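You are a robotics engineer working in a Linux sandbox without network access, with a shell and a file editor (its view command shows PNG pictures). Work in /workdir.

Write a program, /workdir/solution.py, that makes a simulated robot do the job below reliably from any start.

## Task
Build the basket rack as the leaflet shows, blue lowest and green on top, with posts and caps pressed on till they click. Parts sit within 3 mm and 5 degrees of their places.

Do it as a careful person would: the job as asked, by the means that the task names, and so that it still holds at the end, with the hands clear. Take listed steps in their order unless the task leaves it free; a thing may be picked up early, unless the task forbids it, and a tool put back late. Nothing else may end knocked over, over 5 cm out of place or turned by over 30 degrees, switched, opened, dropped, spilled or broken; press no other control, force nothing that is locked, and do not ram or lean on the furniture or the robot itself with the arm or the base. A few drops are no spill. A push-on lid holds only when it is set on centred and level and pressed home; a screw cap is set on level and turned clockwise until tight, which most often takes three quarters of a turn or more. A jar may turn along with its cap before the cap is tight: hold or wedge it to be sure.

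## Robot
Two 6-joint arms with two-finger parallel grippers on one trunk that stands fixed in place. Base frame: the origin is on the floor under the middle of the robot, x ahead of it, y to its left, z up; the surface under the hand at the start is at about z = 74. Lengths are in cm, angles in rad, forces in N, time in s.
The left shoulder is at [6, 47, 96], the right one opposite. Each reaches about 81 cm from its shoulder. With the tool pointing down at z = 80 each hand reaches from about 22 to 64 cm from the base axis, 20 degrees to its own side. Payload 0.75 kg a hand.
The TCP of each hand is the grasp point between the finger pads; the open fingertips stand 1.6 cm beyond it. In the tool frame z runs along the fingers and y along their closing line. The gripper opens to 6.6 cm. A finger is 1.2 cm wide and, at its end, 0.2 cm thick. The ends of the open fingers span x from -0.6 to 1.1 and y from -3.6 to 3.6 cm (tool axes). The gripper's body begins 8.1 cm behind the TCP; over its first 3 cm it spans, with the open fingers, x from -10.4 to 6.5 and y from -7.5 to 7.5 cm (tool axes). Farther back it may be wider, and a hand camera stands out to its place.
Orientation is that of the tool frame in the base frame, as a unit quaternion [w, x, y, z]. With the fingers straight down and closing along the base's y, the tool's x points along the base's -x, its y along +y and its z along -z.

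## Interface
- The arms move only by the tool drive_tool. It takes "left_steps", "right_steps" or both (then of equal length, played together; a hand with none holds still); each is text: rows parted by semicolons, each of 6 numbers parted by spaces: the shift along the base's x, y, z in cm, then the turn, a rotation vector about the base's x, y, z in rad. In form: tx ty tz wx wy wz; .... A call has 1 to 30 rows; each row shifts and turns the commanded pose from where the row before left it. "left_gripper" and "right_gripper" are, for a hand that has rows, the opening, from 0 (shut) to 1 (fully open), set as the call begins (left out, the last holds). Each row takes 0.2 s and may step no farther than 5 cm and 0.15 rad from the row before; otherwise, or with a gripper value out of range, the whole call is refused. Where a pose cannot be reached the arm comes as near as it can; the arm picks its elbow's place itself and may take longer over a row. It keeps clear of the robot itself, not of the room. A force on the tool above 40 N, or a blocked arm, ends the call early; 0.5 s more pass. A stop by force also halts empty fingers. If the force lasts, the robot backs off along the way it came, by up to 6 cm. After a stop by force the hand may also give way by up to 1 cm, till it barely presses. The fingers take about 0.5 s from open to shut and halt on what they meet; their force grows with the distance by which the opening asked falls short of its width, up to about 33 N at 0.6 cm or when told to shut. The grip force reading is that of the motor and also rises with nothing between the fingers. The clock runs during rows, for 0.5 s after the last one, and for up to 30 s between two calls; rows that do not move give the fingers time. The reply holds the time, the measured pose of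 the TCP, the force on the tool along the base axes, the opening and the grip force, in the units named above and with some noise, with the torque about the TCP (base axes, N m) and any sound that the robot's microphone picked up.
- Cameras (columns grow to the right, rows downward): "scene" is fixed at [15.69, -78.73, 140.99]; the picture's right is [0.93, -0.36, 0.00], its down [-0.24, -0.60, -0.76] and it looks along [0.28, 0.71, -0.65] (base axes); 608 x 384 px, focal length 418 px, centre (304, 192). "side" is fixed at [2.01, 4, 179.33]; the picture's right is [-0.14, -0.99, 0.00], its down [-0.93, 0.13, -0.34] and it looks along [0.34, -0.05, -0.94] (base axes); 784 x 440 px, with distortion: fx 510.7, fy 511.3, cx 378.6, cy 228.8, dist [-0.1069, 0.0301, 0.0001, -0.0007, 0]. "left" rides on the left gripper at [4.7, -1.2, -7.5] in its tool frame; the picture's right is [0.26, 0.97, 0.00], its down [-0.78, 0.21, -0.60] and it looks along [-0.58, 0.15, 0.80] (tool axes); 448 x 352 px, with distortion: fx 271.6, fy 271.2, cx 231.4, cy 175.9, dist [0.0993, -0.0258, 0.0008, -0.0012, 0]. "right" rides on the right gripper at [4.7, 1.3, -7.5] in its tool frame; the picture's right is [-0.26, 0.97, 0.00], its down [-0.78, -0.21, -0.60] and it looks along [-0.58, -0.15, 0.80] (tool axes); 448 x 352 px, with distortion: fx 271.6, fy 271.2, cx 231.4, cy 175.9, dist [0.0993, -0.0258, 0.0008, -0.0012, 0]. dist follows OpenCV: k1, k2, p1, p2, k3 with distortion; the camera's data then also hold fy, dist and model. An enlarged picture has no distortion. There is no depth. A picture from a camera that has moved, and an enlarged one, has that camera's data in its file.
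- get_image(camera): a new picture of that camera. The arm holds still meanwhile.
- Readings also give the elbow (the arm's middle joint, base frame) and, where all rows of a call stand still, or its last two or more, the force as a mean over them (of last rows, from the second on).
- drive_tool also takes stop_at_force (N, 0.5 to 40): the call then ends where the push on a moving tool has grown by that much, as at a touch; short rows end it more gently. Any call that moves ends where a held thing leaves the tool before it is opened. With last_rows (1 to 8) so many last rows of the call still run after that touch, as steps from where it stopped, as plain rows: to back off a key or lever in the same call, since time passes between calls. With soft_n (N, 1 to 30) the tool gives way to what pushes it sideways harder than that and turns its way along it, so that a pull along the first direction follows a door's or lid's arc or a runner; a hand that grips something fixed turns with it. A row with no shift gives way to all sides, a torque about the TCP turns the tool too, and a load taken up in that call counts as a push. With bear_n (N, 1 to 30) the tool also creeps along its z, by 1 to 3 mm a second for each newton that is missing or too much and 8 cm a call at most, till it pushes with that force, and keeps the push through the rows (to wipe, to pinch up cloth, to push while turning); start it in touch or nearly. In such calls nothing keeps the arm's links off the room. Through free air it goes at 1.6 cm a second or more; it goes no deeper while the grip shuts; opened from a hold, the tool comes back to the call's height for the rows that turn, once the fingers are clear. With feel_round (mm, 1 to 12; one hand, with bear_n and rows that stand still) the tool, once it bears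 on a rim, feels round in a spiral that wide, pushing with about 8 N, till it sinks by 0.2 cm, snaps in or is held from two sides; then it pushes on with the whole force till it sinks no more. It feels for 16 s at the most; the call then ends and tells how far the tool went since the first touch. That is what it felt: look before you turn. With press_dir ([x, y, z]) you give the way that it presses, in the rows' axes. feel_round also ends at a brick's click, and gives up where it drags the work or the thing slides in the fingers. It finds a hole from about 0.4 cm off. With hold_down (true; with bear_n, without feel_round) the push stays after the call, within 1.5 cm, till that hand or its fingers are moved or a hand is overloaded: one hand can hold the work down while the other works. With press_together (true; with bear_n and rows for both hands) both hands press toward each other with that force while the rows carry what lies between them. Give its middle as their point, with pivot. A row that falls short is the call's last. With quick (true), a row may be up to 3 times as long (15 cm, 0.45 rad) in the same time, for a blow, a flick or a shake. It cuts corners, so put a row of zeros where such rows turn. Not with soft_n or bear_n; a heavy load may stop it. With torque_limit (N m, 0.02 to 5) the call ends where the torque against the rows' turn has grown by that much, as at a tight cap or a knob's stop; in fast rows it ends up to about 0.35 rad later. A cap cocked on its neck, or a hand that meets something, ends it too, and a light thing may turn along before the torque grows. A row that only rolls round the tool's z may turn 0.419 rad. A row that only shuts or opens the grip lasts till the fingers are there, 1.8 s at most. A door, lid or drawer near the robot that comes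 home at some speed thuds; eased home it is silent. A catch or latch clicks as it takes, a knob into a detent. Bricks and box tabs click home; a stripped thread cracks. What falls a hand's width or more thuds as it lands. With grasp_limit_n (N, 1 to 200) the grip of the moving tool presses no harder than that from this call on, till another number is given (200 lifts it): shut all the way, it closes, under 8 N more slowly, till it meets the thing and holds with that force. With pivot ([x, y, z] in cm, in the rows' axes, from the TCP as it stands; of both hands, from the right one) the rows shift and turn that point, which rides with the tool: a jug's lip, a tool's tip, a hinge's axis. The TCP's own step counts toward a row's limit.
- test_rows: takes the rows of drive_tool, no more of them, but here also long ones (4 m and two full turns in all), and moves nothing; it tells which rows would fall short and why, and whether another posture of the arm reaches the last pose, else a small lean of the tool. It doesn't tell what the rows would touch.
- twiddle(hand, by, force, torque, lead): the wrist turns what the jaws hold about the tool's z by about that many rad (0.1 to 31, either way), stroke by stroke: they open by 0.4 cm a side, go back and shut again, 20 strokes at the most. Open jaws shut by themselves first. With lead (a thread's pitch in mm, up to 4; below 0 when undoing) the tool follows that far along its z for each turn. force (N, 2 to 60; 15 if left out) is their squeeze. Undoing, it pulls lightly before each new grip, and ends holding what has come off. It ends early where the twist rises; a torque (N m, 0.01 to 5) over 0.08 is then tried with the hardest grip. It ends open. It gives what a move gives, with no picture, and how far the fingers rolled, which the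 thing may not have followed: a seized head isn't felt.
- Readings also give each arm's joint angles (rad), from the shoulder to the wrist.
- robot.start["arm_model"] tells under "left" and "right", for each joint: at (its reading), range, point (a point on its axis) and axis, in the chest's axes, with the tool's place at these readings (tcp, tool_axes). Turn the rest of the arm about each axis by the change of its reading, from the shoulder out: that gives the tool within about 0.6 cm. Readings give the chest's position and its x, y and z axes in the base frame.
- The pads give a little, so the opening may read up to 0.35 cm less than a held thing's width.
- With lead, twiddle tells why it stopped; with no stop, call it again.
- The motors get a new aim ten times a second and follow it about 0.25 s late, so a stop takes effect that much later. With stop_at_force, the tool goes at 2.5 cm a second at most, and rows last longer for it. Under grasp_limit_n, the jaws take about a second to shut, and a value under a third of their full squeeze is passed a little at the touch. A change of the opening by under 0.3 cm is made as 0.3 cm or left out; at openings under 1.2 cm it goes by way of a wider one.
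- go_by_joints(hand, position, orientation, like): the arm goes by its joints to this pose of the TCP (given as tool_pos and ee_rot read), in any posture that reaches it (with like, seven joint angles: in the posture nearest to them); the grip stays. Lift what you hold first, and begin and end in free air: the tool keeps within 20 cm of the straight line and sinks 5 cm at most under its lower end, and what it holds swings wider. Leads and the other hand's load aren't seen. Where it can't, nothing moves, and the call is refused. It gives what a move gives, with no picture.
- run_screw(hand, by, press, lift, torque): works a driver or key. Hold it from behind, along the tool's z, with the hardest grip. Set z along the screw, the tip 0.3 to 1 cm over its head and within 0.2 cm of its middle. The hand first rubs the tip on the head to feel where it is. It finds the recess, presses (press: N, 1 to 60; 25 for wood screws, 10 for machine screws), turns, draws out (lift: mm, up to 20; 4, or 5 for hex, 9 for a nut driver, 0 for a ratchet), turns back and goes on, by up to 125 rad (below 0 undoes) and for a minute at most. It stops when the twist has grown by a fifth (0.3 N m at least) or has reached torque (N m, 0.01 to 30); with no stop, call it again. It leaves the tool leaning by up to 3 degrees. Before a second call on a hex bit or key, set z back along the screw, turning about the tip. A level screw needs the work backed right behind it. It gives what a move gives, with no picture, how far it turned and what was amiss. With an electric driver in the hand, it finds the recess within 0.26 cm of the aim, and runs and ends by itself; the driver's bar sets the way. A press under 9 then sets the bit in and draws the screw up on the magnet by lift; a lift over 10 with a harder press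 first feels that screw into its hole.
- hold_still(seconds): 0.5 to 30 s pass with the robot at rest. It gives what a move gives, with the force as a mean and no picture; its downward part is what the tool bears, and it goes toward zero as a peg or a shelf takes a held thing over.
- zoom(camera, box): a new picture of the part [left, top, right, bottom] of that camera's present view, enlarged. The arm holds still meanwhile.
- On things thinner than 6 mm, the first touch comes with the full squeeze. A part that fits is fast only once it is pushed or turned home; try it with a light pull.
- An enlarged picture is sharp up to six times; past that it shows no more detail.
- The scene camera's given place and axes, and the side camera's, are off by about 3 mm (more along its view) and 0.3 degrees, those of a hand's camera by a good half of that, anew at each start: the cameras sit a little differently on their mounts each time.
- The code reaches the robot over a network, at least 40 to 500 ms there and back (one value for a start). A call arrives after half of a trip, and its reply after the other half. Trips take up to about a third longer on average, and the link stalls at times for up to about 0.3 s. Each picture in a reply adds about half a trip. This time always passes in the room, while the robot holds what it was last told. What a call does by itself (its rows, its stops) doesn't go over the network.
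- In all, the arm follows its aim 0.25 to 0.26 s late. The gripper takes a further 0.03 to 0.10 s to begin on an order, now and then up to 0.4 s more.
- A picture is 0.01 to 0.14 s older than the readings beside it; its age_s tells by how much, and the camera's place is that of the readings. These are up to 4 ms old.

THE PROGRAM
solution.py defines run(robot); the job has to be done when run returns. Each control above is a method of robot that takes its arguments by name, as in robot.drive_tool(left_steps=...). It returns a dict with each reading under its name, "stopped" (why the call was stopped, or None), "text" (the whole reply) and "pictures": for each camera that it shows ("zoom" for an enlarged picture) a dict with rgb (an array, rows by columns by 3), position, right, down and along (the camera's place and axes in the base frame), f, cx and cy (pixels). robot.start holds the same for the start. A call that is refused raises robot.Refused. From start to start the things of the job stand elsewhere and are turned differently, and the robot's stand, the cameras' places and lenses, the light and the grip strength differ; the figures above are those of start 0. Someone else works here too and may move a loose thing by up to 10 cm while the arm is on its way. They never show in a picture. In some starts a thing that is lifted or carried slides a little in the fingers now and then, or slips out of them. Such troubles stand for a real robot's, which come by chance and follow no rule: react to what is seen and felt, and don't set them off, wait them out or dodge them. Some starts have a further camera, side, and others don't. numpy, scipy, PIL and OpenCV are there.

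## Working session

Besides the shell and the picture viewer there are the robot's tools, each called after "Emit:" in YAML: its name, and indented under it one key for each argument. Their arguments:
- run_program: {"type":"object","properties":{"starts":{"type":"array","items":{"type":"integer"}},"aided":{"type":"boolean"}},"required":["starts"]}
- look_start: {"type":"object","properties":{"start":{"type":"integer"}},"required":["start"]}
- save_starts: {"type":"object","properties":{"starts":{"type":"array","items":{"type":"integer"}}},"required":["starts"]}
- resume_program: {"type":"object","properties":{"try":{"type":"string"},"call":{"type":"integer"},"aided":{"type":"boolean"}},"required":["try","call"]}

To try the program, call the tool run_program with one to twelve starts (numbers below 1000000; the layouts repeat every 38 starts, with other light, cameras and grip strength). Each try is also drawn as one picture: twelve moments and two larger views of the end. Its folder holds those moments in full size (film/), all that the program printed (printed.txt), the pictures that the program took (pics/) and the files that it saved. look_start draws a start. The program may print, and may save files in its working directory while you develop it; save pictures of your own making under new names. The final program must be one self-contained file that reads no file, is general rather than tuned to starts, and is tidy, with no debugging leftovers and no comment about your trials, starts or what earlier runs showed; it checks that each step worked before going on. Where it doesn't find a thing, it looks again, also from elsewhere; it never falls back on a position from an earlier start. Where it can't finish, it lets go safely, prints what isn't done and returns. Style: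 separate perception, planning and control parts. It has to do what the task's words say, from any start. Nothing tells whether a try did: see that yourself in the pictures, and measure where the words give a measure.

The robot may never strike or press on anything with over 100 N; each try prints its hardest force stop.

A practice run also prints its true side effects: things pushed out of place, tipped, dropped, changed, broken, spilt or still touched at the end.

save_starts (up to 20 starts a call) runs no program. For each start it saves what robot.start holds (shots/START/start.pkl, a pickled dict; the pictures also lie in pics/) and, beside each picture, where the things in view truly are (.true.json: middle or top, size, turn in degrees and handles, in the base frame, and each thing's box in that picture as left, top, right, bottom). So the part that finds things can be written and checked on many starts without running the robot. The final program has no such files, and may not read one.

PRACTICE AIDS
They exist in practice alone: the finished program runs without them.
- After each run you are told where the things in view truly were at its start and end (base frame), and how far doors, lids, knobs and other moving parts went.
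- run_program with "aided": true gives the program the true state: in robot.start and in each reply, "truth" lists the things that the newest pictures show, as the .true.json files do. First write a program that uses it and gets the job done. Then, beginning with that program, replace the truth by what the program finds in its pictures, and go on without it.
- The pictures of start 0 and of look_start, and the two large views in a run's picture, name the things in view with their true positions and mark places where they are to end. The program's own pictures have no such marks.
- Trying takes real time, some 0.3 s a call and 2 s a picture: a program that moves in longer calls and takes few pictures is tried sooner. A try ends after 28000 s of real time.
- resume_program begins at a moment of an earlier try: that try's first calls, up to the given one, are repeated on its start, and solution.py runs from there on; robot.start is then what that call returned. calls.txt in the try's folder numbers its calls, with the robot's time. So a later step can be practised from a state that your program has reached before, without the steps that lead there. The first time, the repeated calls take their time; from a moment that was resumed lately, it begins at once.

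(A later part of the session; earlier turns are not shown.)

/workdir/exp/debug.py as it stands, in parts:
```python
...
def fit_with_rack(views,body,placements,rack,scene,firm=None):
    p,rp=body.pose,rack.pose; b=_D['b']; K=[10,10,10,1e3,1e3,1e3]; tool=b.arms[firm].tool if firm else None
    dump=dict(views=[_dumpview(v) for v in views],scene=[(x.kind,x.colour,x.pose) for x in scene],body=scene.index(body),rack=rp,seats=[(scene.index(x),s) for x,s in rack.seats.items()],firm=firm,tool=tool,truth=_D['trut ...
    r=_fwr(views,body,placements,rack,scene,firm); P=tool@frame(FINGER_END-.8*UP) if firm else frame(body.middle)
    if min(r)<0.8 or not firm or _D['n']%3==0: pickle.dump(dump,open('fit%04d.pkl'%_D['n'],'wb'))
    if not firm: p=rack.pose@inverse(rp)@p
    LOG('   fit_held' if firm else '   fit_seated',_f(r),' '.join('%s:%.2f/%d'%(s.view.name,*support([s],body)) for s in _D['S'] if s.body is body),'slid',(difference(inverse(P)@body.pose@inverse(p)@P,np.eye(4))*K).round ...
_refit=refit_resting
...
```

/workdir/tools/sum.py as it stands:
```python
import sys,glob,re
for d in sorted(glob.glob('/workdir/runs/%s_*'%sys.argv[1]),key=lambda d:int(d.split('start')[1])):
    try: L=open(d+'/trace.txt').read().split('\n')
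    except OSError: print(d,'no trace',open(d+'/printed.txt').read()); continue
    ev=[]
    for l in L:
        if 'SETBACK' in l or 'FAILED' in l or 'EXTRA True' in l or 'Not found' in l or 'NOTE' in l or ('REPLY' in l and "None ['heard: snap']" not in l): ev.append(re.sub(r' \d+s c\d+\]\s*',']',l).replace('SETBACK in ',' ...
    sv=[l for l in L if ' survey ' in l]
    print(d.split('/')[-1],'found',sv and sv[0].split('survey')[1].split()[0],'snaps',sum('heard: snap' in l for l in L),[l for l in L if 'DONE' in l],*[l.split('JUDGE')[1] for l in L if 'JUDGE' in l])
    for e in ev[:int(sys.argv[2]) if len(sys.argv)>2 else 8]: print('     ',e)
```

Emit:
run_program:
  starts: [1,2,3,4,5,6,7,8,9,10,11,18]
  aided: true

```text
start 1: the program ran to its end; ended at 1088 s after 867 calls; force stops 0; side effects: none; picture: runs/015_start1/film.png
truly, at the start (base frame, cm): rack basket middle [48.3, 10.9, 76.8], turned -109.0 degrees; rack basket middle [52.9, 37.7, 76.8], turned 94.0 degrees; rack basket middle [54.0, -15.0, 76.8], turned 83.0 degrees; basket divider middle [30.6, 10.8, 76.0], turned -119.0 degrees; hook-on cup middle [38.3, 33.5, 76.5], turned 167.0 degrees; hook-on cup middle [27.7, -24.0, 76.5], turned 180.0 degrees; rack post middle [25.0, 19.8, 75.0], turned 174.0 degrees; rack post middle [39.0, 48.1, 75.0], turned -136.0 degrees; rack post middle [30.9, 29.0, 75.0], turned -82.0 degrees; rack post middle [23.7, 27.3, 75.0], turned 112.0 degrees; rack post middle [26.9, -35.5, 75.0], turned -99.0 degrees; rack post middle [49.8, -41.4, 75.0], turned -109.0 degrees; rack post middle [33.9, -42.4, 75.0], turned -109.0 degrees; rack post middle [34.8, -18.1, 75.0], turned 5.0 degrees; corner cap middle [36.8, -9.9, 75.2],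 turned 22.0 degrees; corner cap middle [23.6, -16.8, 75.2], turned 8.0 degrees
truly, at the end (base frame, cm): rack basket middle [34.5, 3.9, 76.9], turned -90.0 degrees; rack basket middle [34.5, 4.0, 88.4], turned 90.0 degrees; rack basket middle [34.5, 4.0, 99.9], turned 90.0 degrees; basket divider middle [34.4, 4.1, 99.4], turned 180.0 degrees; hook-on cup middle [34.6, 15.5, 99.3], turned 180.0 degrees; hook-on cup middle [34.4, -7.4, 99.3], turned 0.0 degrees; rack post middle [28.2, 13.3, 82.6], turned -11.0 degrees; rack post middle [41.0, 13.3, 94.1], turned 60.0 degrees; rack post middle [41.0, 13.3, 82.6], turned 46.0 degrees; rack post middle [28.2, 13.4, 94.1], turned 50.0 degrees; rack post middle [28.0, -5.4, 94.1], turned -61.0 degrees; rack post middle [40.8, -5.5, 82.6], turned -64.0 degrees; rack post middle [28.0, -5.5, 82.6], turned -56.0 degrees; rack post middle [40.8, -5.5, 94.1], turned -60.0 degrees; corner cap middle [28.2, 13.5, 102.7], turned -62.0 degrees; corner cap middle [28.0, -5.3, 102.7], turned -112.0 degrees

start 2: the program ran to its end; ended at 1705 s after 1095 calls; force stops 0; side effects: none; picture: runs/015_start2/film.png
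truly, at the start (base frame, cm): rack basket middle [56.8, -14.3, 76.8], turned -3.0 degrees; rack basket middle [52.8, 9.2, 76.8], turned -10.0 degrees; rack basket middle [66.5, -47.2, 76.8], turned 173.0 degrees; basket divider middle [31.1, -12.5, 76.0], turned -65.0 degrees; hook-on cup middle [31.6, 19.5, 76.5], turned -172.0 degrees; hook-on cup middle [32.5, -50.7, 76.5], turned -89.0 degrees; rack post middle [41.7, -13.2, 75.0], turned 103.0 degrees; rack post middle [37.4, 6.2, 75.0], turned 87.0 degrees; rack post middle [29.9, 31.6, 75.0], turned -37.0 degrees; rack post middle [39.7, 28.4, 75.0], turned -85.0 degrees; rack post middle [62.8, -30.9, 75.0], turned 142.0 degrees; rack post middle [44.5, -46.3, 75.0], turned 3.0 degrees; rack post middle [34.0, -41.6, 75.0], turned 128.0 degrees; rack post middle [36.2, -59.4, 75.0], turned -56.0 degrees; corner cap middle [30.7, -25.1, 75.2], turned -10.0 degrees; corner cap middle [36.4, -23.2, 75.2], turned -115.0 degrees
truly, at the end (base frame, cm): rack basket middle [31.8, 1.6, 76.9], turned 91.0 degrees; rack basket middle [31.8, 1.7, 88.4], turned -89.0 degrees; rack basket middle [31.8, 1.7, 99.9], turned -89.0 degrees; basket divider middle [31.7, 1.7, 99.4], turned 1.0 degrees; hook-on cup middle [31.8, 13.1, 99.3], turned -179.0 degrees; hook-on cup middle [32.0, -9.8, 99.3], turned 1.0 degrees; rack post middle [25.3, 11.0, 94.1], turned -152.0 degrees; rack post middle [38.1, 11.1, 82.6], turned -122.0 degrees; rack post middle [38.1, 11.1, 94.1], turned 46.0 degrees; rack post middle [25.3, 10.9, 82.6], turned 91.0 degrees; rack post middle [38.3, -7.7, 82.6], turned -43.0 degrees; rack post middle [25.5, -7.8, 94.1], turned 166.0 degrees; rack post middle [25.5, -7.9, 82.6], turned -61.0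 degrees; rack post middle [38.3, -7.7, 94.1], turned -60.0 degrees; corner cap middle [25.3, 11.0, 102.7], turned 174.0 degrees; corner cap middle [38.1, 11.1, 102.7], turned 52.0 degrees

start 3: the program ran to its end; ended at 2783 s after 2497 calls; force stops 0; side effects: none; picture: runs/015_start3/film.png
truly, at the start (base frame, cm): rack basket middle [55.0, 0.8, 76.8], turned -59.0 degrees; rack basket middle [54.0, 32.0, 76.8], turned -90.0 degrees; rack basket middle [61.8, -24.6, 76.8], turned 0.0 degrees; basket divider middle [34.1, -0.2, 76.0], turned -66.0 degrees; hook-on cup middle [30.8, 29.7, 76.5], turned -13.0 degrees; hook-on cup middle [46.0, -30.9, 76.5], turned 0.0 degrees; rack post middle [52.6, 49.6, 75.0], turned -63.0 degrees; rack post middle [33.8, 10.8, 75.0], turned 141.0 degrees; rack post middle [39.1, 21.5, 75.0], turned -82.0 degrees; rack post middle [39.0, 44.7, 75.0], turned -109.0 degrees; rack post middle [33.9, -20.0, 75.0], turned 8.0 degrees; rack post middle [35.2, -39.8, 75.0], turned 103.0 degrees; rack post middle [36.0, -26.6, 75.0], turned -39.0 degrees; rack post middle [56.9, -38.9, 75.0], turned -61.0 degrees; corner cap middle [40.4, 33.6, 75.2], turned 63.0 degrees; corner cap middle [29.5, -11.9, 75.2], turned 171.0 degrees
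truly, at the end (base frame, cm): rack basket middle [39.6, 2.7, 76.8], turned -31.0 degrees; rack basket middle [54.0, 32.0, 76.8], turned -90.0 degrees; rack basket middle [61.8, -24.6, 76.8], turned 0.0 degrees; basket divider middle [48.0, -41.3, 76.0], turned 0.0 degrees; hook-on cup middle [30.8, 29.7, 76.5], turned -13.0 degrees; hook-on cup middle [46.0, -30.9, 76.5], turned 0.0 degrees; rack post middle [52.6, 49.6, 75.0], turned -63.0 degrees; rack post middle [40.0, 28.9, 75.1], turned -89.0 degrees; rack post middle [39.1, 21.5, 75.0], turned -82.0 degrees; rack post middle [39.0, 44.7, 75.0], turned -109.0 degrees; rack post middle [33.9, -20.0, 75.0], turned 8.0 degrees; rack post middle [36.9, -41.2, 75.1], turned 10.0 degrees; rack post middle [51.0, 3.4, 82.6], turned -77.0 degrees; rack post middle [56.9, -38.9, 75.0], turned -61.0 degrees; corner cap middle [40.4, 33.6, 75.2], turned 63.0 degrees; corner cap middle [29.5, -11.9, 75.2], turned 171.0 degrees

start 4: the program ran to its end; ended at 992 s after 841 calls; force stops 0; side effects: none; picture: runs/015_start4/film.png
truly, at the start (base frame, cm): rack basket middle [52.0, -7.0, 76.8], turned -90.0 degrees; rack basket middle [55.0, 23.1, 76.8], turned -90.0 degrees; rack basket middle [59.6, -36.5, 76.8], turned 167.0 degrees; basket divider middle [33.6, 12.3, 76.0], turned 142.0 degrees; hook-on cup middle [30.2, 22.9, 76.5], turned -140.0 degrees; hook-on cup middle [41.9, -32.7, 76.5], turned 64.0 degrees; rack post middle [43.9, 9.7, 75.0], turned -82.0 degrees; rack post middle [30.7, 3.1, 75.0], turned -159.0 degrees; rack post middle [41.6, 24.4, 75.0], turned 79.0 degrees; rack post middle [31.5, 42.3, 75.0], turned 123.0 degrees; rack post middle [36.3, -6.7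, 75.0], turned 148.0 degrees; rack post middle [41.2, -22.4, 75.0], turned -123.0 degrees; rack post middle [41.0, -44.8, 75.0], turned -64.0 degrees; rack post middle [31.1, -24.3, 75.0], turned -113.0 degrees; corner cap middle [64.5, 9.0, 75.2], turned -78.0 degrees; corner cap middle [40.7, 0.3, 75.2], turned 68.0 degrees
truly, at the end (base frame, cm): rack basket middle [36.2, -0.4, 76.9], turned -89.0 degrees; rack basket middle [36.2, -0.5, 88.4], turned -89.0 degrees; rack basket middle [36.2, -0.6, 99.9], turned -89.0 degrees; basket divider middle [36.3, -0.6, 99.4], turned 1.0 degrees; hook-on cup middle [36.0, 10.9, 99.3], turned -179.0 degrees; hook-on cup middle [36.6, -12.0, 99.3], turned 1.0 degrees; rack post middle [42.4, 9.0, 94.1], turned 51.0 degrees; rack post middle [29.6, 8.8, 82.6], turned 41.0 degrees; rack post middle [42.4, 9.1, 82.6], turned 90.0 degrees; rack post middle [29.6, 8.8, 94.1], turned 61.0 degrees; rack post middle [29.9, -10.0, 82.6], turned -92.0 degrees; rack post middle [42.8, -9.8, 94.1], turned -59.0 degrees; rack post middle [42.7, -9.7, 82.6], turned -65.0 degrees; rack post middle [30.0, -10.0, 94.1], turned -59.0 degrees; corner cap middle [29.6, 8.7, 102.7], turned 144.0 degrees; corner cap middle [42.8, -9.8, 102.7], turned 34.0 degrees

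start 5: the program ran to its end; ended at 1506 s after 959 calls; force stops 0; side effects: none; picture: runs/015_start5/film.png
truly, at the start (base frame, cm): rack basket middle [49.1, 1.0, 76.8], turned -176.0 degrees; rack basket middle [53.4, 34.3, 76.8], turned -89.0 degrees; rack basket middle [58.7, -40.0, 76.8], turned 110.0 degrees; basket divider middle [32.5, 7.0, 76.0], turned -71.0 degrees; hook-on cup middle [33.7, 22.0, 76.5], turned 84.0 degrees; hook-on cup middle [30.0, -11.3, 76.5], turned 29.0 degrees; rack post middle [67.2, 21.6, 75.0], turned 94.0 degrees; rack post middle [35.4, 33.2, 75.0], turned -91.0 degrees; rack post middle [28.3, 37.7, 75.0], turned 11.0 degrees; rack post middle [45.5, 15.2, 75.0], turned -13.0 degrees; rack post middle [33.2, -40.0, 75.0], turned -35.0 degrees; rack post middle [43.2, -25.4, 75.0], turned 66.0 degrees; rack post middle [59.9, -22.7, 75.0], turned 9.0 degrees; rack post middle [33.0, -21.6, 75.0], turned 26.0 degrees; corner cap middle [28.2, 45.0, 75.2], turned -140.0 degrees; corner cap middle [46.9, -13.1, 75.2], turned 22.0 degrees
truly, at the end (base frame, cm): rack basket middle [34.8, 1.2, 76.9], turned -102.0 degrees; rack basket middle [34.8, 1.2, 88.4], turned -102.0 degrees; rack basket middle [34.8, 1.3, 99.9], turned 78.0 degrees; basket divider middle [34.8, 1.3, 99.4], turned 168.0 degrees; hook-on cup middle [37.4, 12.4, 99.3], turned 168.0 degrees; hook-on cup middle [32.5, -9.9, 99.3], turned -12.0 degrees; rack post middle [30.6, 11.8, 94.1], turned -91.0 degrees; rack post middle [30.6, 11.7, 82.6], turned 29.0 degrees; rack post middle [43.1, 9.0, 82.6], turned 63.0 degrees; rack post middle [43.1, 9.0, 94.1], turned 62.0 degrees; rack post middle [39.1, -9.3, 94.1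], turned -57.0 degrees; rack post middle [39.0, -9.4, 82.6], turned -87.0 degrees; rack post middle [26.6, -6.6, 94.1], turned -83.0 degrees; rack post middle [26.5, -6.7, 82.6], turned -72.0 degrees; corner cap middle [43.1, 9.1, 102.7], turned -25.0 degrees; corner cap middle [30.6, 11.8, 102.7], turned -58.0 degrees

start 6: the program ran to its end; ended at 1146 s after 870 calls; force stops 0; side effects: none; picture: runs/015_start6/film.png
truly, at the start (base frame, cm): rack basket middle [56.6, 3.5, 76.8], turned 2.0 degrees; rack basket middle [54.9, 23.9, 76.8], turned -87.0 degrees; rack basket middle [64.3, -31.7, 76.8], turned 22.0 degrees; basket divider middle [66.2, -7.8, 76.0], turned -2.0 degrees; hook-on cup middle [36.1, 21.9, 76.5], turned 84.0 degrees; hook-on cup middle [44.3, -29.2, 76.5], turned -75.0 degrees; rack post middle [39.0, 1.1, 75.0], turned 83.0 degrees; rack post middle [32.7, 14.4, 75.0], turned 158.0 degrees; rack post middle [38.0, 41.1, 75.0], turned -144.0 degrees; rack post middle [36.7, 30.7, 75.0], turned 47.0 degrees; rack post middle [39.0, -13.8, 75.0], turned -27.0 degrees; rack post middle [29.4, -11.5, 75.0], turned 102.0 degrees; rack post middle [40.3, -40.8, 75.0], turned 10.0 degrees; rack post middle [51.0, -47.7, 75.0], turned -119.0 degrees; corner cap middle [50.0, -15.1, 75.2], turned -99.0 degrees; corner cap middle [42.3, 11.6, 75.2], turned 60.0 degrees
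truly, at the end (base frame, cm): rack basket middle [41.4, -2.8, 76.9], turned 93.0 degrees; rack basket middle [41.4, -2.8, 88.4], turned -87.0 degrees; rack basket middle [41.5, -2.9, 99.9], turned 93.0 degrees; basket divider middle [41.5, -2.9, 99.4], turned -177.0 degrees; hook-on cup middle [40.9, 8.5, 99.3], turned -177.0 degrees; hook-on cup middle [42.1, -14.3, 99.3], turned 3.0 degrees; rack post middle [47.3, 6.9, 82.6], turned -164.0 degrees; rack post middle [47.4, 6.9, 94.1], turned 77.0 degrees; rack post middle [34.6, 6.3, 94.1], turned -147.0 degrees; rack post middle [34.5, 6.3, 82.6], turned -132.0 degrees; rack post middle [35.4, -12.5, 82.6], turned 128.0 degrees; rack post middle [48.3, -11.9, 94.1], turned -86.0 degrees; rack post middle [35.5, -12.5, 94.1], turned 138.0 degrees; rack post middle [48.2, -11.9, 82.6], turned 152.0 degrees; corner cap middle [34.6, 6.2, 102.7], turned -176.0 degrees; corner cap middle [47.4, 6.8, 102.7], turned 123.0 degrees

start 7: the program ran to its end; ended at 1029 s after 810 calls; force stops 0; side effects: none; picture: runs/015_start7/film.png
truly, at the start (base frame, cm): rack basket middle [47.0, -2.0, 76.8], turned -90.0 degrees; rack basket middle [47.6, 27.8, 76.8], turned -95.0 degrees; rack basket middle [65.1, -29.6, 76.8], turned -29.0 degrees; basket divider middle [22.6, -9.5, 76.0], turned -80.0 degrees; hook-on cup middle [30.6, 45.8, 76.5], turned 79.0 degrees; hook-on cup middle [36.2, -30.0, 76.5], turned 54.0 degrees; rack post middle [25.8, 24.4, 75.0], turned 149.0 degrees; rack post middle [28.7, 34.0, 75.0], turned -41.0 degrees; rack post middle [34.6, 12.8, 75.0], turned -102.0 degrees; rack post middle [53.0, 11.4, 75.0], turned 41.0 degrees; rack post middle [47.5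, -26.3, 75.0], turned -56.0 degrees; rack post middle [26.5, 3.8, 75.0], turned -165.0 degrees; rack post middle [36.3, -17.4, 75.0], turned -60.0 degrees; rack post middle [34.3, -40.4, 75.0], turned -163.0 degrees; corner cap middle [35.8, 24.5, 75.2], turned 83.0 degrees; corner cap middle [42.2, 13.1, 75.2], turned 173.0 degrees
truly, at the end (base frame, cm): rack basket middle [39.9, -1.9, 76.9], turned -101.0 degrees; rack basket middle [39.9, -2.0, 88.4], turned -101.0 degrees; rack basket middle [39.9, -1.9, 99.9], turned 79.0 degrees; basket divider middle [39.9, -1.9, 99.4], turned -11.0 degrees; hook-on cup middle [42.0, 9.4, 99.3], turned 169.0 degrees; hook-on cup middle [37.9, -13.2, 99.3], turned -11.0 degrees; rack post middle [47.9, 6.1, 94.1], turned 80.0 degrees; rack post middle [35.4, 8.5, 94.1], turned -146.0 degrees; rack post middle [35.3, 8.5, 82.6], turned -130.0 degrees; rack post middle [47.9, 6.1, 82.6], turned -171.0 degrees; rack post middle [31.9, -10.0, 82.6], turned -72.0 degrees; rack post middle [44.5, -12.4, 94.1], turned -55.0 degrees; rack post middle [44.4, -12.4, 82.6], turned -56.0 degrees; rack post middle [31.9, -10.0, 94.1], turned -71.0 degrees; corner cap middle [47.9, 6.2, 102.7], turned -137.0 degrees; corner cap middle [31.9, -10.0, 102.7], turned -97.0 degrees

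start 8: the program ran to its end; ended at 1219 s after 842 calls; force stops 0; side effects: none; picture: runs/015_start8/film.png
truly, at the start (base frame, cm): rack basket middle [54.9, -2.1, 76.8], turned -82.0 degrees; rack basket middle [61.3, 32.3, 76.8], turned -76.0 degrees; rack basket middle [66.5, -29.4, 76.8], turned -137.0 degrees; basket divider middle [38.6, 6.1, 76.0], turned -86.0 degrees; hook-on cup middle [34.5, 25.6, 76.5], turned 54.0 degrees; hook-on cup middle [40.8, -50.0, 76.5], turned 116.0 degrees; rack post middle [32.7, 15.3, 75.0], turned 2.0 degrees; rack post middle [37.4, 39.5, 75.0], turned 114.0 degrees; rack post middle [47.3, 28.3, 75.0], turned -78.0 degrees; rack post middle [45.9, 42.1, 75.0], turned -60.0 degrees; rack post middle [45.5, -39.6, 75.0], turned -146.0 degrees; rack post middle [38.6, -24.3, 75.0], turned 54.0 degrees; rack post middle [29.6, -26.4, 75.0], turned 85.0 degrees; rack post middle [34.0, -36.8, 75.0], turned -140.0 degrees; corner cap middle [42.6, 0.2, 75.2], turned -172.0 degrees; corner cap middle [61.3, 15.3, 75.2], turned -91.0 degrees
truly, at the end (base frame, cm): rack basket middle [38.0, -2.0, 76.9], turned -91.0 degrees; rack basket middle [38.0, -1.9, 88.4], turned -91.0 degrees; rack basket middle [38.0, -1.9, 99.9], turned -91.0 degrees; basket divider middle [38.1, -1.8, 99.4], turned 179.0 degrees; hook-on cup middle [38.2, 9.6, 99.3], turned 179.0 degrees; hook-on cup middle [37.9, -13.3, 99.3], turned -1.0 degrees; rack post middle [44.5, 7.4, 94.1], turned 74.0 degrees; rack post middle [31.7, 7.5, 82.6], turned 30.0 degrees; rack post middle [44.5, 7.3, 82.6], turned 59.0 degrees; rack post middle [31.7, 7.6, 94.1], turned 29.0 degrees; rack post middle [31.4, -11.3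, 82.6], turned -89.0 degrees; rack post middle [31.5, -11.2, 94.1], turned 149.0 degrees; rack post middle [44.2, -11.5, 82.6], turned -61.0 degrees; rack post middle [44.3, -11.4, 94.1], turned -47.0 degrees; corner cap middle [44.3, -11.3, 102.7], turned -152.0 degrees; corner cap middle [31.8, 7.6, 102.7], turned -161.0 degrees

start 9: the program ran to its end; ended at 1188 s after 977 calls; force stops 0; side effects: none; picture: runs/015_start9/film.png
truly, at the start (base frame, cm): rack basket middle [42.4, -0.1, 76.8], turned -180.0 degrees; rack basket middle [45.6, 34.3, 76.8], turned -95.0 degrees; rack basket middle [50.5, -32.5, 76.8], turned -81.0 degrees; basket divider middle [25.0, 16.8, 76.0], turned 1.0 degrees; hook-on cup middle [25.6, 46.7, 76.5], turned 124.0 degrees; hook-on cup middle [20.8, -21.8, 76.5], turned -170.0 degrees; rack post middle [52.8, 19.7, 75.0], turned -1.0 degrees; rack post middle [38.1, 17.2, 75.0], turned 149.0 degrees; rack post middle [30.7, 33.5, 75.0], turned -131.0 degrees; rack post middle [23.1, 30.7, 75.0], turned 90.0 degrees; rack post middle [23.0, -8.2, 75.0], turned 92.0 degrees; rack post middle [45.5, -15.3, 75.0], turned 132.0 degrees; rack post middle [32.4, -25.4, 75.0], turned -134.0 degrees; rack post middle [26.9, -40.5, 75.0], turned -48.0 degrees; corner cap middle [34.0, -15.3, 75.2], turned -174.0 degrees; corner cap middle [22.4, 0.6, 75.2], turned -58.0 degrees
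truly, at the end (base frame, cm): rack basket middle [38.0, 0.9, 76.9], turned 89.0 degrees; rack basket middle [38.0, 0.9, 88.4], turned -92.0 degrees; rack basket middle [38.0, 1.0, 99.9], turned -92.0 degrees; basket divider middle [38.0, 0.9, 99.4], turned -2.0 degrees; hook-on cup middle [38.3, 12.4, 99.3], turned 178.0 degrees; hook-on cup middle [37.8, -10.5, 99.3], turned -2.0 degrees; rack post middle [44.6, 10.1, 94.1], turned 68.0 degrees; rack post middle [31.8, 10.4, 82.6], turned 77.0 degrees; rack post middle [44.6, 10.1, 82.6], turned 43.0 degrees; rack post middle [31.8, 10.5, 94.1], turned 42.0 degrees; rack post middle [31.3, -8.4, 82.6], turned -65.0 degrees; rack post middle [31.3, -8.3, 94.1], turned 136.0 degrees; rack post middle [44.1, -8.7, 94.1], turned -62.0 degrees; rack post middle [44.1, -8.7, 82.6], turned 148.0 degrees; corner cap middle [44.1, -8.6, 102.7], turned 59.0 degrees; corner cap middle [31.3, -8.2, 102.7], turned 166.0 degrees

start 10: the program ran to its end; ended at 1162 s after 908 calls; force stops 0; side effects: none; picture: runs/015_start10/film.png
truly, at the start (base frame, cm): rack basket middle [52.0, -2.0, 76.8], turned -90.0 degrees; rack basket middle [55.4, 27.5, 76.8], turned -100.0 degrees; rack basket middle [50.5, -36.7, 76.8], turned 9.0 degrees; basket divider middle [41.1, 0.8, 76.0], turned -93.0 degrees; hook-on cup middle [39.2, 42.5, 76.5], turned 18.0 degrees; hook-on cup middle [34.0, -3.2, 76.5], turned -74.0 degrees; rack post middle [51.3, 11.7, 75.0], turned 160.0 degrees; rack post middle [34.5, 19.9, 75.0], turned 57.0 degrees; rack post middle [44.4, 11.3, 75.0], turned 166.0 degrees; rack post middle [31.0, 30.0, 75.0], turned 128.0 degrees; rack post middle [38.4, -14.8, 75.0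], turned 124.0 degrees; rack post middle [64.9, -19.1, 75.0], turned -53.0 degrees; rack post middle [30.2, -38.6, 75.0], turned 85.0 degrees; rack post middle [50.2, -19.6, 75.0], turned 153.0 degrees; corner cap middle [66.9, -11.0, 75.2], turned 143.0 degrees; corner cap middle [30.5, 6.8, 75.2], turned -155.0 degrees
truly, at the end (base frame, cm): rack basket middle [36.2, 0.8, 76.9], turned -89.0 degrees; rack basket middle [36.3, 0.8, 88.4], turned -89.0 degrees; rack basket middle [36.3, 0.7, 99.9], turned 91.0 degrees; basket divider middle [36.4, 0.7, 99.4], turned 1.0 degrees; hook-on cup middle [36.3, 12.2, 99.3], turned -179.0 degrees; hook-on cup middle [36.6, -10.7, 99.3], turned 1.0 degrees; rack post middle [29.7, 10.1, 94.1], turned 60.0 degrees; rack post middle [29.7, 10.1, 82.6], turned 0.0 degrees; rack post middle [42.5, 10.4, 82.6], turned 98.0 degrees; rack post middle [42.5, 10.3, 94.1], turned 52.0 degrees; rack post middle [42.8, -8.5, 94.1], turned -71.0 degrees; rack post middle [30.0, -8.7, 94.1], turned 163.0 degrees; rack post middle [30.0, -8.7, 82.6], turned -103.0 degrees; rack post middle [42.8, -8.4, 82.6], turned -75.0 degrees; corner cap middle [29.7, 10.0, 102.7], turned 132.0 degrees; corner cap middle [42.8, -8.6, 102.7], turned 81.0 degrees

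start 11: the program ran to its end; ended at 1436 s after 1015 calls; force stops 0; side effects: none; picture: runs/015_start11/film.png
truly, at the start (base frame, cm): rack basket middle [59.1, -2.3, 76.8], turned -172.0 degrees; rack basket middle [57.1, 25.5, 76.8], turned 180.0 degrees; rack basket middle [64.3, -29.3, 76.8], turned 20.0 degrees; basket divider middle [36.2, 10.5, 76.0], turned -172.0 degrees; hook-on cup middle [34.3, 40.0, 76.5], turned -80.0 degrees; hook-on cup middle [30.2, -2.6, 76.5], turned 119.0 degrees; rack post middle [38.4, 30.0, 75.0], turned 81.0 degrees; rack post middle [53.5, 12.5, 75.0], turned 126.0 degrees; rack post middle [31.6, 21.0, 75.0], turned -96.0 degrees; rack post middle [47.2, 37.4, 75.0], turned -17.0 degrees; rack post middle [28.5, -30.4, 75.0], turned -99.0 degrees; rack post middle [39.9, 2.3, 75.0], turned -57.0 degrees; rack post middle [55.3, -45.2, 75.0], turned 171.0 degrees; rack post middle [38.1, -25.9, 75.0], turned 79.0 degrees; corner cap middle [41.3, 22.3, 75.2], turned 9.0 degrees; corner cap middle [41.2, -5.4, 75.2], turned -17.0 degrees
truly, at the end (base frame, cm): rack basket middle [36.4, 1.2, 76.9], turned -90.0 degrees; rack basket middle [36.4, 1.3, 88.4], turned 90.0 degrees; rack basket middle [36.4, 1.2, 99.9], turned 90.0 degrees; basket divider middle [36.4, 1.2, 99.4], turned 0.0 degrees; hook-on cup middle [36.3, 12.7, 99.3], turned -180.0 degrees; hook-on cup middle [36.5, -10.2, 99.3], turned 0.0 degrees; rack post middle [29.9, 10.6, 82.6], turned 87.0 degrees; rack post middle [42.7, 10.7, 94.1], turned 62.0 degrees; rack post middle [42.7, 10.6, 82.6], turned -172.0 degrees; rack post middle [29.9, 10.6, 94.1], turned -152.0 degrees; rack post middle [30.0, -8.2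, 94.1], turned -60.0 degrees; rack post middle [42.8, -8.2, 82.6], turned 139.0 degrees; rack post middle [42.8, -8.1, 94.1], turned -57.0 degrees; rack post middle [30.0, -8.2, 82.6], turned -61.0 degrees; corner cap middle [42.7, 10.7, 102.7], turned 43.0 degrees; corner cap middle [42.8, -8.1, 102.7], turned 136.0 degrees

start 18: the program ran to its end; ended at 1194 s after 1094 calls; force stops 0; side effects: none; picture: runs/015_start18/film.png
truly, at the start (base frame, cm): rack basket middle [49.2, 6.5, 76.8], turned -111.0 degrees; rack basket middle [51.8, 33.5, 76.8], turned -88.0 degrees; rack basket middle [59.4, -29.9, 76.8], turned 119.0 degrees; basket divider middle [35.0, -18.9, 76.0], turned 162.0 degrees; hook-on cup middle [29.1, 8.3, 76.5], turned -117.0 degrees; hook-on cup middle [40.6, -32.1, 76.5], turned 158.0 degrees; rack post middle [26.4, 28.6, 75.0], turned 142.0 degrees; rack post middle [33.4, 35.2, 75.0], turned 11.0 degrees; rack post middle [36.4, 26.7, 75.0], turned -59.0 degrees; rack post middle [32.0, 16.2, 75.0], turned -40.0 degrees; rack post middle [64.2, -10.0, 75.0], turned 119.0 degrees; rack post middle [28.9, -39.4, 75.0], turned -95.0 degrees; rack post middle [26.3, -33.6, 75.0], turned 16.0 degrees; rack post middle [43.8, -45.3, 75.0], turned 98.0 degrees; corner cap middle [25.0, 19.0, 75.2], turned -75.0 degrees; corner cap middle [38.9, -12.3, 75.2], turned 53.0 degrees
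truly, at the end (base frame, cm): rack basket middle [33.3, -0.4, 76.9], turned -79.0 degrees; rack basket middle [33.2, -0.4, 88.4], turned -78.0 degrees; rack basket middle [29.9, -29.4, 78.5], turned 171.0 degrees; basket divider middle [47.5, -36.9, 76.0], turned 180.0 degrees; hook-on cup middle [37.5, 45.5, 76.5], turned 0.0 degrees; hook-on cup middle [39.9, -13.0, 76.5], turned 175.0 degrees; rack post middle [26.4, 28.6, 75.0], turned 142.0 degrees; rack post middle [37.7, 10.1, 82.6], turned 26.0 degrees; rack post middle [25.1, 7.5, 82.6], turned 71.0 degrees; rack post middle [37.6, 10.1, 94.1], turned 67.0 degrees; rack post middle [64.2, -10.0, 75.0], turned 119.0 degrees; rack post middle [28.9, -10.9, 82.6], turned -30.0 degrees; rack post middle [41.4, -8.3, 94.1], turned -63.0 degrees; rack post middle [41.4, -8.3, 82.6], turned -94.0 degrees; corner cap middle [25.0, 19.0, 75.2], turned -75.0 degrees; corner cap middle [48.0, -42.9, 75.2], turned 81.0 degrees
```

```bash
cd /workdir && cp -r src tmp/src_v3 && python tools/sum.py 015 9
```

```text
015_start1 found 18 snaps 12 ['[857 1073s c61] DONE']  16 PASS ['cap 1.6mm 0deg tilt0', 'cap 1.6mm 0deg tilt0', 'divider 1.6mm 0deg tilt0']
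      [77]check_on the basket isn't where it was
015_start2 found 18 snaps 12 ['[1085 1685s c69] DONE']  16 PASS ['cup 2.0mm 0deg tilt2', 'cap 1.4mm 0deg tilt0', 'post 1.4mm 0deg tilt0']
      [844]seat_held the cap doesn't go into its seat
015_start3 found 18 snaps 1 []  16 FAIL ['post 679.2mm 0deg tilt90', 'post 644.3mm 0deg tilt90', 'cup 577.3mm 77deg tilt0']
      [315]seat_held the post doesn't go into its seat
      [595]seat_held the post doesn't go into its seat
      [862]seat_held the post doesn't go into its seat
      [1182]seat_held the post doesn't go into its seat
      [1424]seat_held the post doesn't go into its seat
      [1721]seat_held the post doesn't go into its seat
      [2098]seat_held the post doesn't go into its seat
      [2478]seat_held the post doesn't go into its seat
      [2478]FAILED Setback('too many setbacks')
015_start4 found 18 snaps 12 ['[831 980s c46] DONE']  16 PASS ['post 2.0mm 0deg tilt0', 'cup 2.0mm 0deg tilt2', 'basket 2.0mm 0deg tilt0']
      [91]check_on the post isn't where it was
015_start5 found 18 snaps 12 ['[949 1487s c62] DONE']  16 PASS ['cup 2.4mm 0deg tilt2', 'post 2.1mm 0deg tilt0', 'post 1.9mm 0deg tilt0']
015_start6 found 18 snaps 12 ['[860 1131s c48] DONE']  16 PASS ['post 2.4mm 0deg tilt0', 'post 2.0mm 0deg tilt0', 'post 1.9mm 0deg tilt0']
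015_start7 found 18 snaps 12 ['[800 1015s c56] DONE']  16 PASS ['cup 2.1mm 0deg tilt2', 'cap 1.4mm 0deg tilt0', 'cap 1.4mm 0deg tilt0']
015_start8 found 18 snaps 12 ['[832 1202s c49] DONE']  16 PASS ['divider 1.6mm 0deg tilt0', 'cap 1.4mm 0deg tilt0', 'post 1.4mm 0deg tilt0']
      [100]check_on the basket isn't where it was
      [589]seat_held the cap doesn't click
015_start9 found 18 snaps 12 ['[967 1172s c72] DONE']  16 PASS ['post 2.6mm 0deg tilt0', 'post 2.4mm 0deg tilt0', 'cup 2.2mm 0deg tilt2']
      [599]seat_held the cap doesn't click
      [839]seat_held the cup doesn't show in the fingers
015_start10 found 18 snaps 12 ['[898 1146s c61] DONE']  16 PASS ['cup 2.2mm 0deg tilt2', 'post 2.0mm 0deg tilt0', 'post 2.0mm 0deg tilt0']
      [403]check_on the post isn't where it was
015_start11 found 18 snaps 12 ['[1005 1416s c54] DONE']  16 PASS ['cap 1.6mm 0deg tilt0', 'post 1.5mm 0deg tilt0', 'cup 1.4mm 0deg tilt2']
015_start18 found 18 snaps 6 []  16 FAIL ['divider 409.5mm 12deg tilt0', 'cap 387.4mm 0deg tilt0', 'cup 371.5mm 168deg tilt0']
      [413]mount no grasp on the post is in reach
      [470]set_down something is under the basket
      [518]check_on the basket isn't where it was
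      [669]PRINT Not found: green basket, white cap
      [707]set_down something is under the divider
      [873]PRINT Not found: green basket, white cap
      [886]set_down something is under the divider
      [1056]PRINT Not found: green basket, white cap
      [1071]set_down something is under the divider
```

```bash
cd /workdir && grep -h -A1 "\] inspect" runs/015_*/trace.txt | grep -v "^--" | paste - - | sed 's/\[[0-9]* [0-9]*s c[0-9]*\]//g; s/inspect \([a-z]*\)([^)]*) \[[^]]*\]/\1/; s/rack.*//; s/fit_seated//; s/[a-z]*:[0-9.]*\/[0-9]* //g' | tr -s ' \t' ' ' | sort | awk '{print}' | cut -c1-90
```

```text
 cup [0.83 0.92] slid [-0.5 -0.5 -1.1 45.8 3.3 -7. ] 
 cup [0.88 0.84] slid [ 2. 0.7 -0.9 -25.9 -2.2 -6.1] 
 cup [0.88 0.87] slid [ 1.2 0.3 -0.7 -26.5 -4.8 -1.4] 
 cup [0.89 0.90] slid [ 1.4 -0.2 -1. 34.1 1.5 1.3] 
 cup [0.89 0.94] slid [ 1.3 -0.6 -0.7 25.9 -2.2 0.1] 
 cup [0.90 0.89] slid [ 0.8 0.4 -0.9 -27.5 -3.4 -0.4] 
 cup [0.91 0.91] slid [ 0.1 0.5 -0.6 -25.3 -2.7 -2.9] 
 cup [0.92 0.91] slid [ 1.6 0.5 -0.8 46.4 -0.7 -0.5] 
 cup [0.94 0.91] slid [ 0. 0.3 -0.9 -25.6 -2.7 0.3] 
 cup [0.94 0.92] slid [ 0.8 -0.5 -0.3 33.4 3.1 -2.4] 
 cup [0.94 0.95] slid [ 0.5 -0.4 -0.8 33.9 -7.5 -3.2] 
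 cup [0.94 0.98] slid [ 1. 0.3 -0.6 42. -0.9 1.6] 
 cup [0.95 0.87] slid [ 0.5 -0.1 -1.1 43.6 0.8 -0.7] 
 cup [0.95 0.95] slid [ -0.5 0.3 -0.5 -28.9 5.5 1.9] 
 cup [0.96 0.95] slid [ 0.3 0.5 -0.7 -27.4 -1.9 -0.1] 
 cup [0.96 0.95] slid [ 0.4 0.8 -0.8 -28.7 0.4 1.5] 
 cup [0.96 0.96] slid [ 1.3 -0.6 -0.9 34.6 -4.8 2.2] 
 cup [0.97 0.91] slid [ -0.2 0.3 -0.8 -25.1 -1.3 4.1] 
 cup [0.97 0.95] slid [ 1.1 -0. -0.8 38.6 -0.1 -2.8] 
 cup [0.99 0.95] slid [ 0.8 0.3 -0.7 -26.9 7.5 1.8] 
 divider [0.79 0.99] slid [ 0.5 0.4 1.3 -2.2 -1.1 2.2] 
 divider [0.80 0.98] slid [ 1.5 0.2 1.2 32.3 -1.5 2.8] 
 divider [0.89 0.97] slid [ 0.2 -0.2 1.7 20.4 -13.2 -6. ] 
 divider [0.90 0.98] slid [-0.7 0.5 1.1 -2.8 -1.7 1. ] 
 divider [0.91 0.95] slid [-0.8 0.1 1.1 1. 0.5 -2.9] 
 divider [0.92 0.97] slid [-0.6 0.5 1.3 -2.3 -2.6 2. ] 
 divider [0.93 0.91] slid [ 0.9 -0.2 1.1 -0. -1.8 1.7] 
 divider [0.93 0.95] slid [ 1.3 0.5 1.2 -2.5 -0.2 1.5] 
 divider [0.93 0.98] slid [ 0.3 -0.3 1.1 3.3 0.2 0.6] 
 divider [0.93 0.98] slid [ 1. -0.3 1.2 1.6 -2.1 -0.6] 
 green [0.90 0.99] slid [-0.3 -0.2 0.1 1.4 -1.3 0.2] 
 green [0.92 0.98] slid [-0.3 0.7 0.4 0.9 -3.9 0.1] 
 green [0.93 0.99] slid [-0.6 -0.2 0. -0.5 -1.4 0.1] 
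 green [0.94 0.99] slid [-0.5 0.5 0.1 1.1 -4.5 0.2] 
 green [0.95 0.93] slid [-0.3 -0.4 0.2 -0.1 -3.7 -0.8] 
 green [0.96 0.94] slid [-0.3 0.6 0.1 0.3 -3.1 0.3] 
 green [0.96 0.98] slid [ 0.2 0.3 0.1 0.5 -2.2 -2.1] 
 green [0.96 0.99] slid [ 0.4 0. 0.2 1.1 -2.9 -1.1] 
 green [0.97 0.99] slid [ 0.1 0.3 0.3 0.3 -2.1 0.1] 
 green [0.98 0.99] slid [ 0.3 0.1 0.1 0.5 -4. -1.2] 
 pink [0.90 0.96] slid [ 0.3 -0.1 0.1 -1.4 -2.6 -0. ] 
 pink [0.93 0.99] slid [ 0.4 0. 0. 0.6 -4.6 0.1] 
 pink [0.95 0.96] slid [-0.2 -0.6 0. -0.2 -2.5 -1. ] 
 pink [0.95 1.00] slid [ 0. -0.1 -0.1 0.1 -2.1 -1.5] 
 pink [0.98 0.94] slid [-0.3 -0.5 0.1 0.8 0.8 1.5] 
 pink [0.98 0.95] slid [ 0.3 -0.3 0.1 -1.1 -4.2 0.2] 
 pink [0.98 0.97] slid [-0.2 -0.5 0.3 0.3 -2.4 0.3] 
 pink [0.98 0.98] slid [-0. -0.6 0.1 -3.3 -2. 1.7] 
 pink [0.98 0.99] slid [ 0.1 -0.5 -0. 0.3 -2. 0.4] 
 pink [0.99 0.98] slid [ 0.4 -0.2 -0.1 -1.9 -2.9 0.5] 
 pink [0.99 0.98] slid [-0.1 -0.7 0.1 -0. -2.2 1.2] 
```

```bash
cd /workdir && grep -v "nudge\|grip" runs/015_start3/trace.txt | sed -n 2,75p | cut -c1-165
```

```text
[42 82s c8] set_base
[42 82s c8] make_room
[42 82s c8] set_aside divider(34.3,-0.3,76.0)
[42 82s c9] pick T[0.3 right w0.3 sk0.0 <divider(34.3,-0.3,76.0) 0.2 p[34. -1. 77.] z[-0.1  0.2 -1. ] q[0.9 0.8 1.3 0.3 0.9 1.9] o2.1> -> <0 0.0 p[ 48. -42.  77.] z[
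[46 91s c9]    check_on divider(34.3,-0.4,76.0)
[50 98s c9] set_down <0 0.0 p[ 48. -42.  77.] z[-0.3  0.  -1. ] q[0.1 0.7 1.5 0.  1.2 0.1] o2.1>
[53 104s c9]    lower 0.06
[58 108s c10]    check_on divider(48.3,-41.5,76.0)
[58 108s c10] set_aside post(34.2,10.6,75.0)
[58 108s c10] pick T[2.4 left w2.1 sk0.0 <post(34.2,10.6,75.0) 0.0 p[34. 11. 76.] z[-0.  0. -1.] q[-0.9  0.7  1.6 -0.   0.8 -0.2] o3.9000000000000004> -> <0 1.5 p[41
[62 117s c10]    check_on post(34.1,10.7,75.0)
[66 123s c10] set_down <0 1.5 p[41. 29. 76.] z[ 0.  0. -1.] q[-0.5  0.5  1.9 -0.   0.7  2.7] o3.3>
[70 132s c10]    lower -0.07
[75 135s c11]    check_on post(40.4,28.9,75.1)
[75 135s c11] pick T[0.8 left w0.3 sk0.0 <blue(55.3,0.7,76.8) 0.7 p[48.  1. 77.] z[ 0.1 -0.2 -1. ] q[-0.8  1.   0.9 -0.1  1.   0.3] o2.1> -> <0 0.1 p[30.  6. 77.] z[
[79 140s c11]    check_on blue(55.2,0.7,76.8)
[85 150s c11] set_down <0 0.1 p[30.  6. 77.] z[-0.  -0.3 -1. ] q[-1.   0.6  1.7 -0.3  0.6  0.8] o2.1>
[88 155s c11]    lower -0.04
[93 158s c11]    check_on blue(35.9,1.5,76.8)
[93 158s c11] mount
[93 158s c11] make_room
[93 158s c12] pick T[1.0 right w2.1 sk0.0 <post(35.6,-41.1,75.0) 0.5 p[ 36. -42.  76.] z[-0.1  0.5 -0.9] q[-0.1  0.5  2.2  0.7  0.8 -2.5] o3.9000000000000004> -> <0 
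[98 169s c12]    check_on post(35.7,-41.3,75.0)
[102 176s c12] seat_held <0 0.2 p[43. -9. 83.] z[-0.2  0.9 -0.5] q[0.5 0.8 1.6 1.3 1.1 0.9] o3.9000000000000004> [-9.4 -6.4  4.5]
[107 183s c14]    fit_held [0.74 0.98] scene:0.05/40 right:0.29/127 side:0.17/30 slid [ 0.5  0.   1.   1.4 -2.6  2.6] rack [ 0.4 -1.2 -0.2  1.9]
[107 183s c14]    seated_tool err mm/mrad [-1.9  2.5 27.  -6.9 -1.2  5.5]
[115 191s c15]    fit_held [0.73 0.98] scene:0.00/48 right:0.25/124 side:0.16/31 slid [ 0.1  0.  -0.1 -0.1 -0.7 -0.1] rack [ 0.6 -0.5 -0.1 20.1]
[115 191s c15]    seated_tool err mm/mrad [-1.   0.7 23.9 16.1 -1.7 -7.9]
[122 199s c17]    fit_held [0.74 0.97] scene:0.00/48 right:0.25/126 side:0.13/31 slid [ 0.   0.  -0.1 -0.1  0.6 -0.3] rack [-1.4 -2.9 -0.1 59.4]
[122 199s c17]    seated_tool err mm/mrad [ -0.9   0.3  23.9  19.3 -10.1 -11.3]
[129 207s c18]    fit_held [0.74 0.98] scene:0.00/51 right:0.23/124 side:0.13/30 slid [ 0.  -0.   0.2 -0.6 -5.6 -1.1] rack [ 0.   0.1  0.  16.3]
[129 207s c18]    seated_tool err mm/mrad [ -0.5   0.8  23.9  12.7 -11.2  -0. ]
[135 217s c18]    lower 1.92
[139 219s c20]    fit_held [0.71 0.98] scene:0.00/49 right:0.22/123 side:0.17/30 slid [ 0.   0.  -0.1 -0.8 -0.1 -1.5] rack [-0.8 -1.8  0.  43. ]
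[139 219s c20]    seated_tool err mm/mrad [-2.9  2.4 37.6 16.8 -8.3 -2.4]
[147 228s c21]    fit_held [0.74 0.98] scene:0.02/51 right:0.17/129 side:0.11/28 slid [ 0.  -0.  -0.1  0.4 -0.8  0.7] rack [ 0.3 -0.1 -0.1  9. ]
[147 228s c21]    seated_tool err mm/mrad [  1.1   1.   23.9  16.4 -11.2  -3.9]
[154 235s c22]    fit_held [0.74 0.97] scene:0.00/54 right:0.19/129 side:0.14/28 slid [ 0.1 -0.   0.1 -0.3 -7.2 -0.7] rack [0.  0.2 0.  8. ]
[154 235s c22]    seated_tool err mm/mrad [  1.5   1.6  23.9  13.7 -11.1  -7.6]
[161 242s c24]    fit_held [0.73 0.98] scene:0.00/53 right:0.22/125 side:0.17/29 slid [-0.   0.1 -0.1  0.4  1.7  0.8] rack [-0.1 -0.1  0.2  2.4]
[161 242s c24]    seated_tool err mm/mrad [ 2.   1.6 23.8 21.6 -6.5 -2.5]
[167 252s c24]    lower 1.94
[169 260s c24]    watch True left [38.06 -0.32 89.56]
[173 260s c26]    fit_held [0.70 0.94] scene:0.09/44 right:0.43/87 left:0.66/83 slid [ 0.   0.  -0.  -0.9 -4.2 -1.7] rack [-0.3  0.1  0.1 -1.4]
[173 260s c26]    seated_tool err mm/mrad [-0.3  3.7 39.4 16.8 -6.   0.1]
[182 269s c27]    fit_held [0.71 0.91] scene:0.00/55 right:0.26/120 left:0.46/81 slid [ 0.1 -0.  -0.1  0.4 -3.9  0.8] rack [ 0.1  0.2 -0.2 11.3]
[182 269s c27]    seated_tool err mm/mrad [  1.5   0.8  24.   12.  -12.   -4.4]
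[190 277s c29]    fit_held [0.71 0.93] scene:0.00/53 right:0.26/120 left:0.57/83 slid [ 0.   0.  -0.   0.4 -4.3  0.9] rack [ 0.1  0.5 -0.1 17.6]
[190 277s c29]    seated_tool err mm/mrad [  1.4   1.   24.   13.2 -13.1  -5.8]
[198 285s c30]    fit_held [0.74 0.92] scene:0.04/56 right:0.35/119 left:0.45/85 slid [ 0.  -0.  -0.  -0.1 -9.5 -0.2] rack [ 0.1  0.2 -0.   4.7]
[198 285s c30]    seated_tool err mm/mrad [  1.8   1.7  24.   10.1  -7.  -10.3]
[204 296s c30]    lower 1.94
[209 297s c32]    fit_held [0.70 0.95] scene:0.00/47 right:0.37/92 left:0.51/84 slid [ 0.1  0.  -0.1 -0.5 -3.9 -1.1] rack [-0.  -0.2  0.1  3.1]
[209 297s c32]    seated_tool err mm/mrad [ 0.1  1.8 38.6 12.7 -8.1 -3.8]
[218 306s c33]    fit_held [0.75 0.92] scene:0.02/56 right:0.30/120 left:0.44/85 slid [ 0.   0.  -0.   0.2 -2.3  0.4] rack [-0.1 -0.  -0.   3.7]
[218 306s c33]    seated_tool err mm/mrad [  2.9   1.2  23.9  14.7  -5.6 -10.2]
[227 315s c35]    fit_held [0.75 0.93] scene:0.00/57 right:0.36/121 left:0.47/85 slid [ 0.  -0.   0.1 -0.4 -4.1 -0.9] rack [-0.2  0.1  0.1  1.3]
[227 315s c35]    seated_tool err mm/mrad [  2.5   1.6  23.9  16.7 -11.  -10.9]
[236 324s c36]    fit_held [0.73 0.93] scene:0.00/51 right:0.31/123 left:0.41/83 slid [ 0.   0.  -0.  -0.1  0.5 -0.1] rack [ 0.  -0.1 -0.2  0.5]
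[236 324s c36]    seated_tool err mm/mrad [ 1.2  2.3 23.9 17.1 -5.7 -3.6]
[242 335s c36]    lower 1.94
[247 336s c38]    fit_held [0.69 0.95] scene:0.04/52 right:0.41/96 left:0.55/83 slid [-0.   0.  -0.   0.2 -0.5  0.5] rack [ 0.1 -0.1 -0.  -2.8]
[247 336s c38]    seated_tool err mm/mrad [ 0.5  1.5 38.4 20.7 -0.8 -8.7]
[256 346s c39]    fit_held [0.72 0.93] scene:0.00/53 right:0.29/123 left:0.48/83 slid [ 0.1 -0.  -0.   0.1 -1.4  0.2] rack [ 0.3 -0.   0.1  6. ]
[256 346s c39]    seated_tool err mm/mrad [ 0.9  1.5 23.9 12.6 -8.7 -6.4]
[264 354s c41]    fit_held [0.75 0.91] scene:0.00/58 right:0.38/121 left:0.48/85 slid [-0.  -0.   0.   0.1 -0.6  0.2] rack [-1.6 -3.4  0.1 46.7]
[264 354s c41]    seated_tool err mm/mrad [  0.9   0.1  23.9  20.3 -10.2  -8.6]
[272 362s c42]    fit_held [0.73 0.91] scene:0.02/56 right:0.29/124 left:0.35/84 slid [ 0.1  0.  -0.  -0.5 -1.3 -0.9] rack [ 0.4  0.1 -0.1 11.4]
[272 362s c42]    seated_tool err mm/mrad [  1.1   0.5  23.9  17.3 -10.8  -8.3]
[278 372s c42]    lower 1.94
[283 374s c44]    fit_held [0.70 0.93] scene:0.18/51 right:0.58/104 left:0.60/84 slid [ 0.  -0.  -0.   0.1 -2.7  0.2] rack [-0.6 -0.4  0.3  6.4]
[283 374s c44]    seated_tool err mm/mrad [-0.6  3.2 39.6 14.9  2.6 -3.9]
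[292 383s c45]    fit_held [0.74 0.91] scene:0.00/57 right:0.30/120 left:0.53/85 slid [ 0.  -0.  -0.1 -0.4 -2.5 -0.9] rack [ 0.2  0.1 -0.4 12.4]
[292 383s c45]    seated_tool err mm/mrad [ 0.2 -0.1 23.9 15.2 -9.7 -2.6]
```

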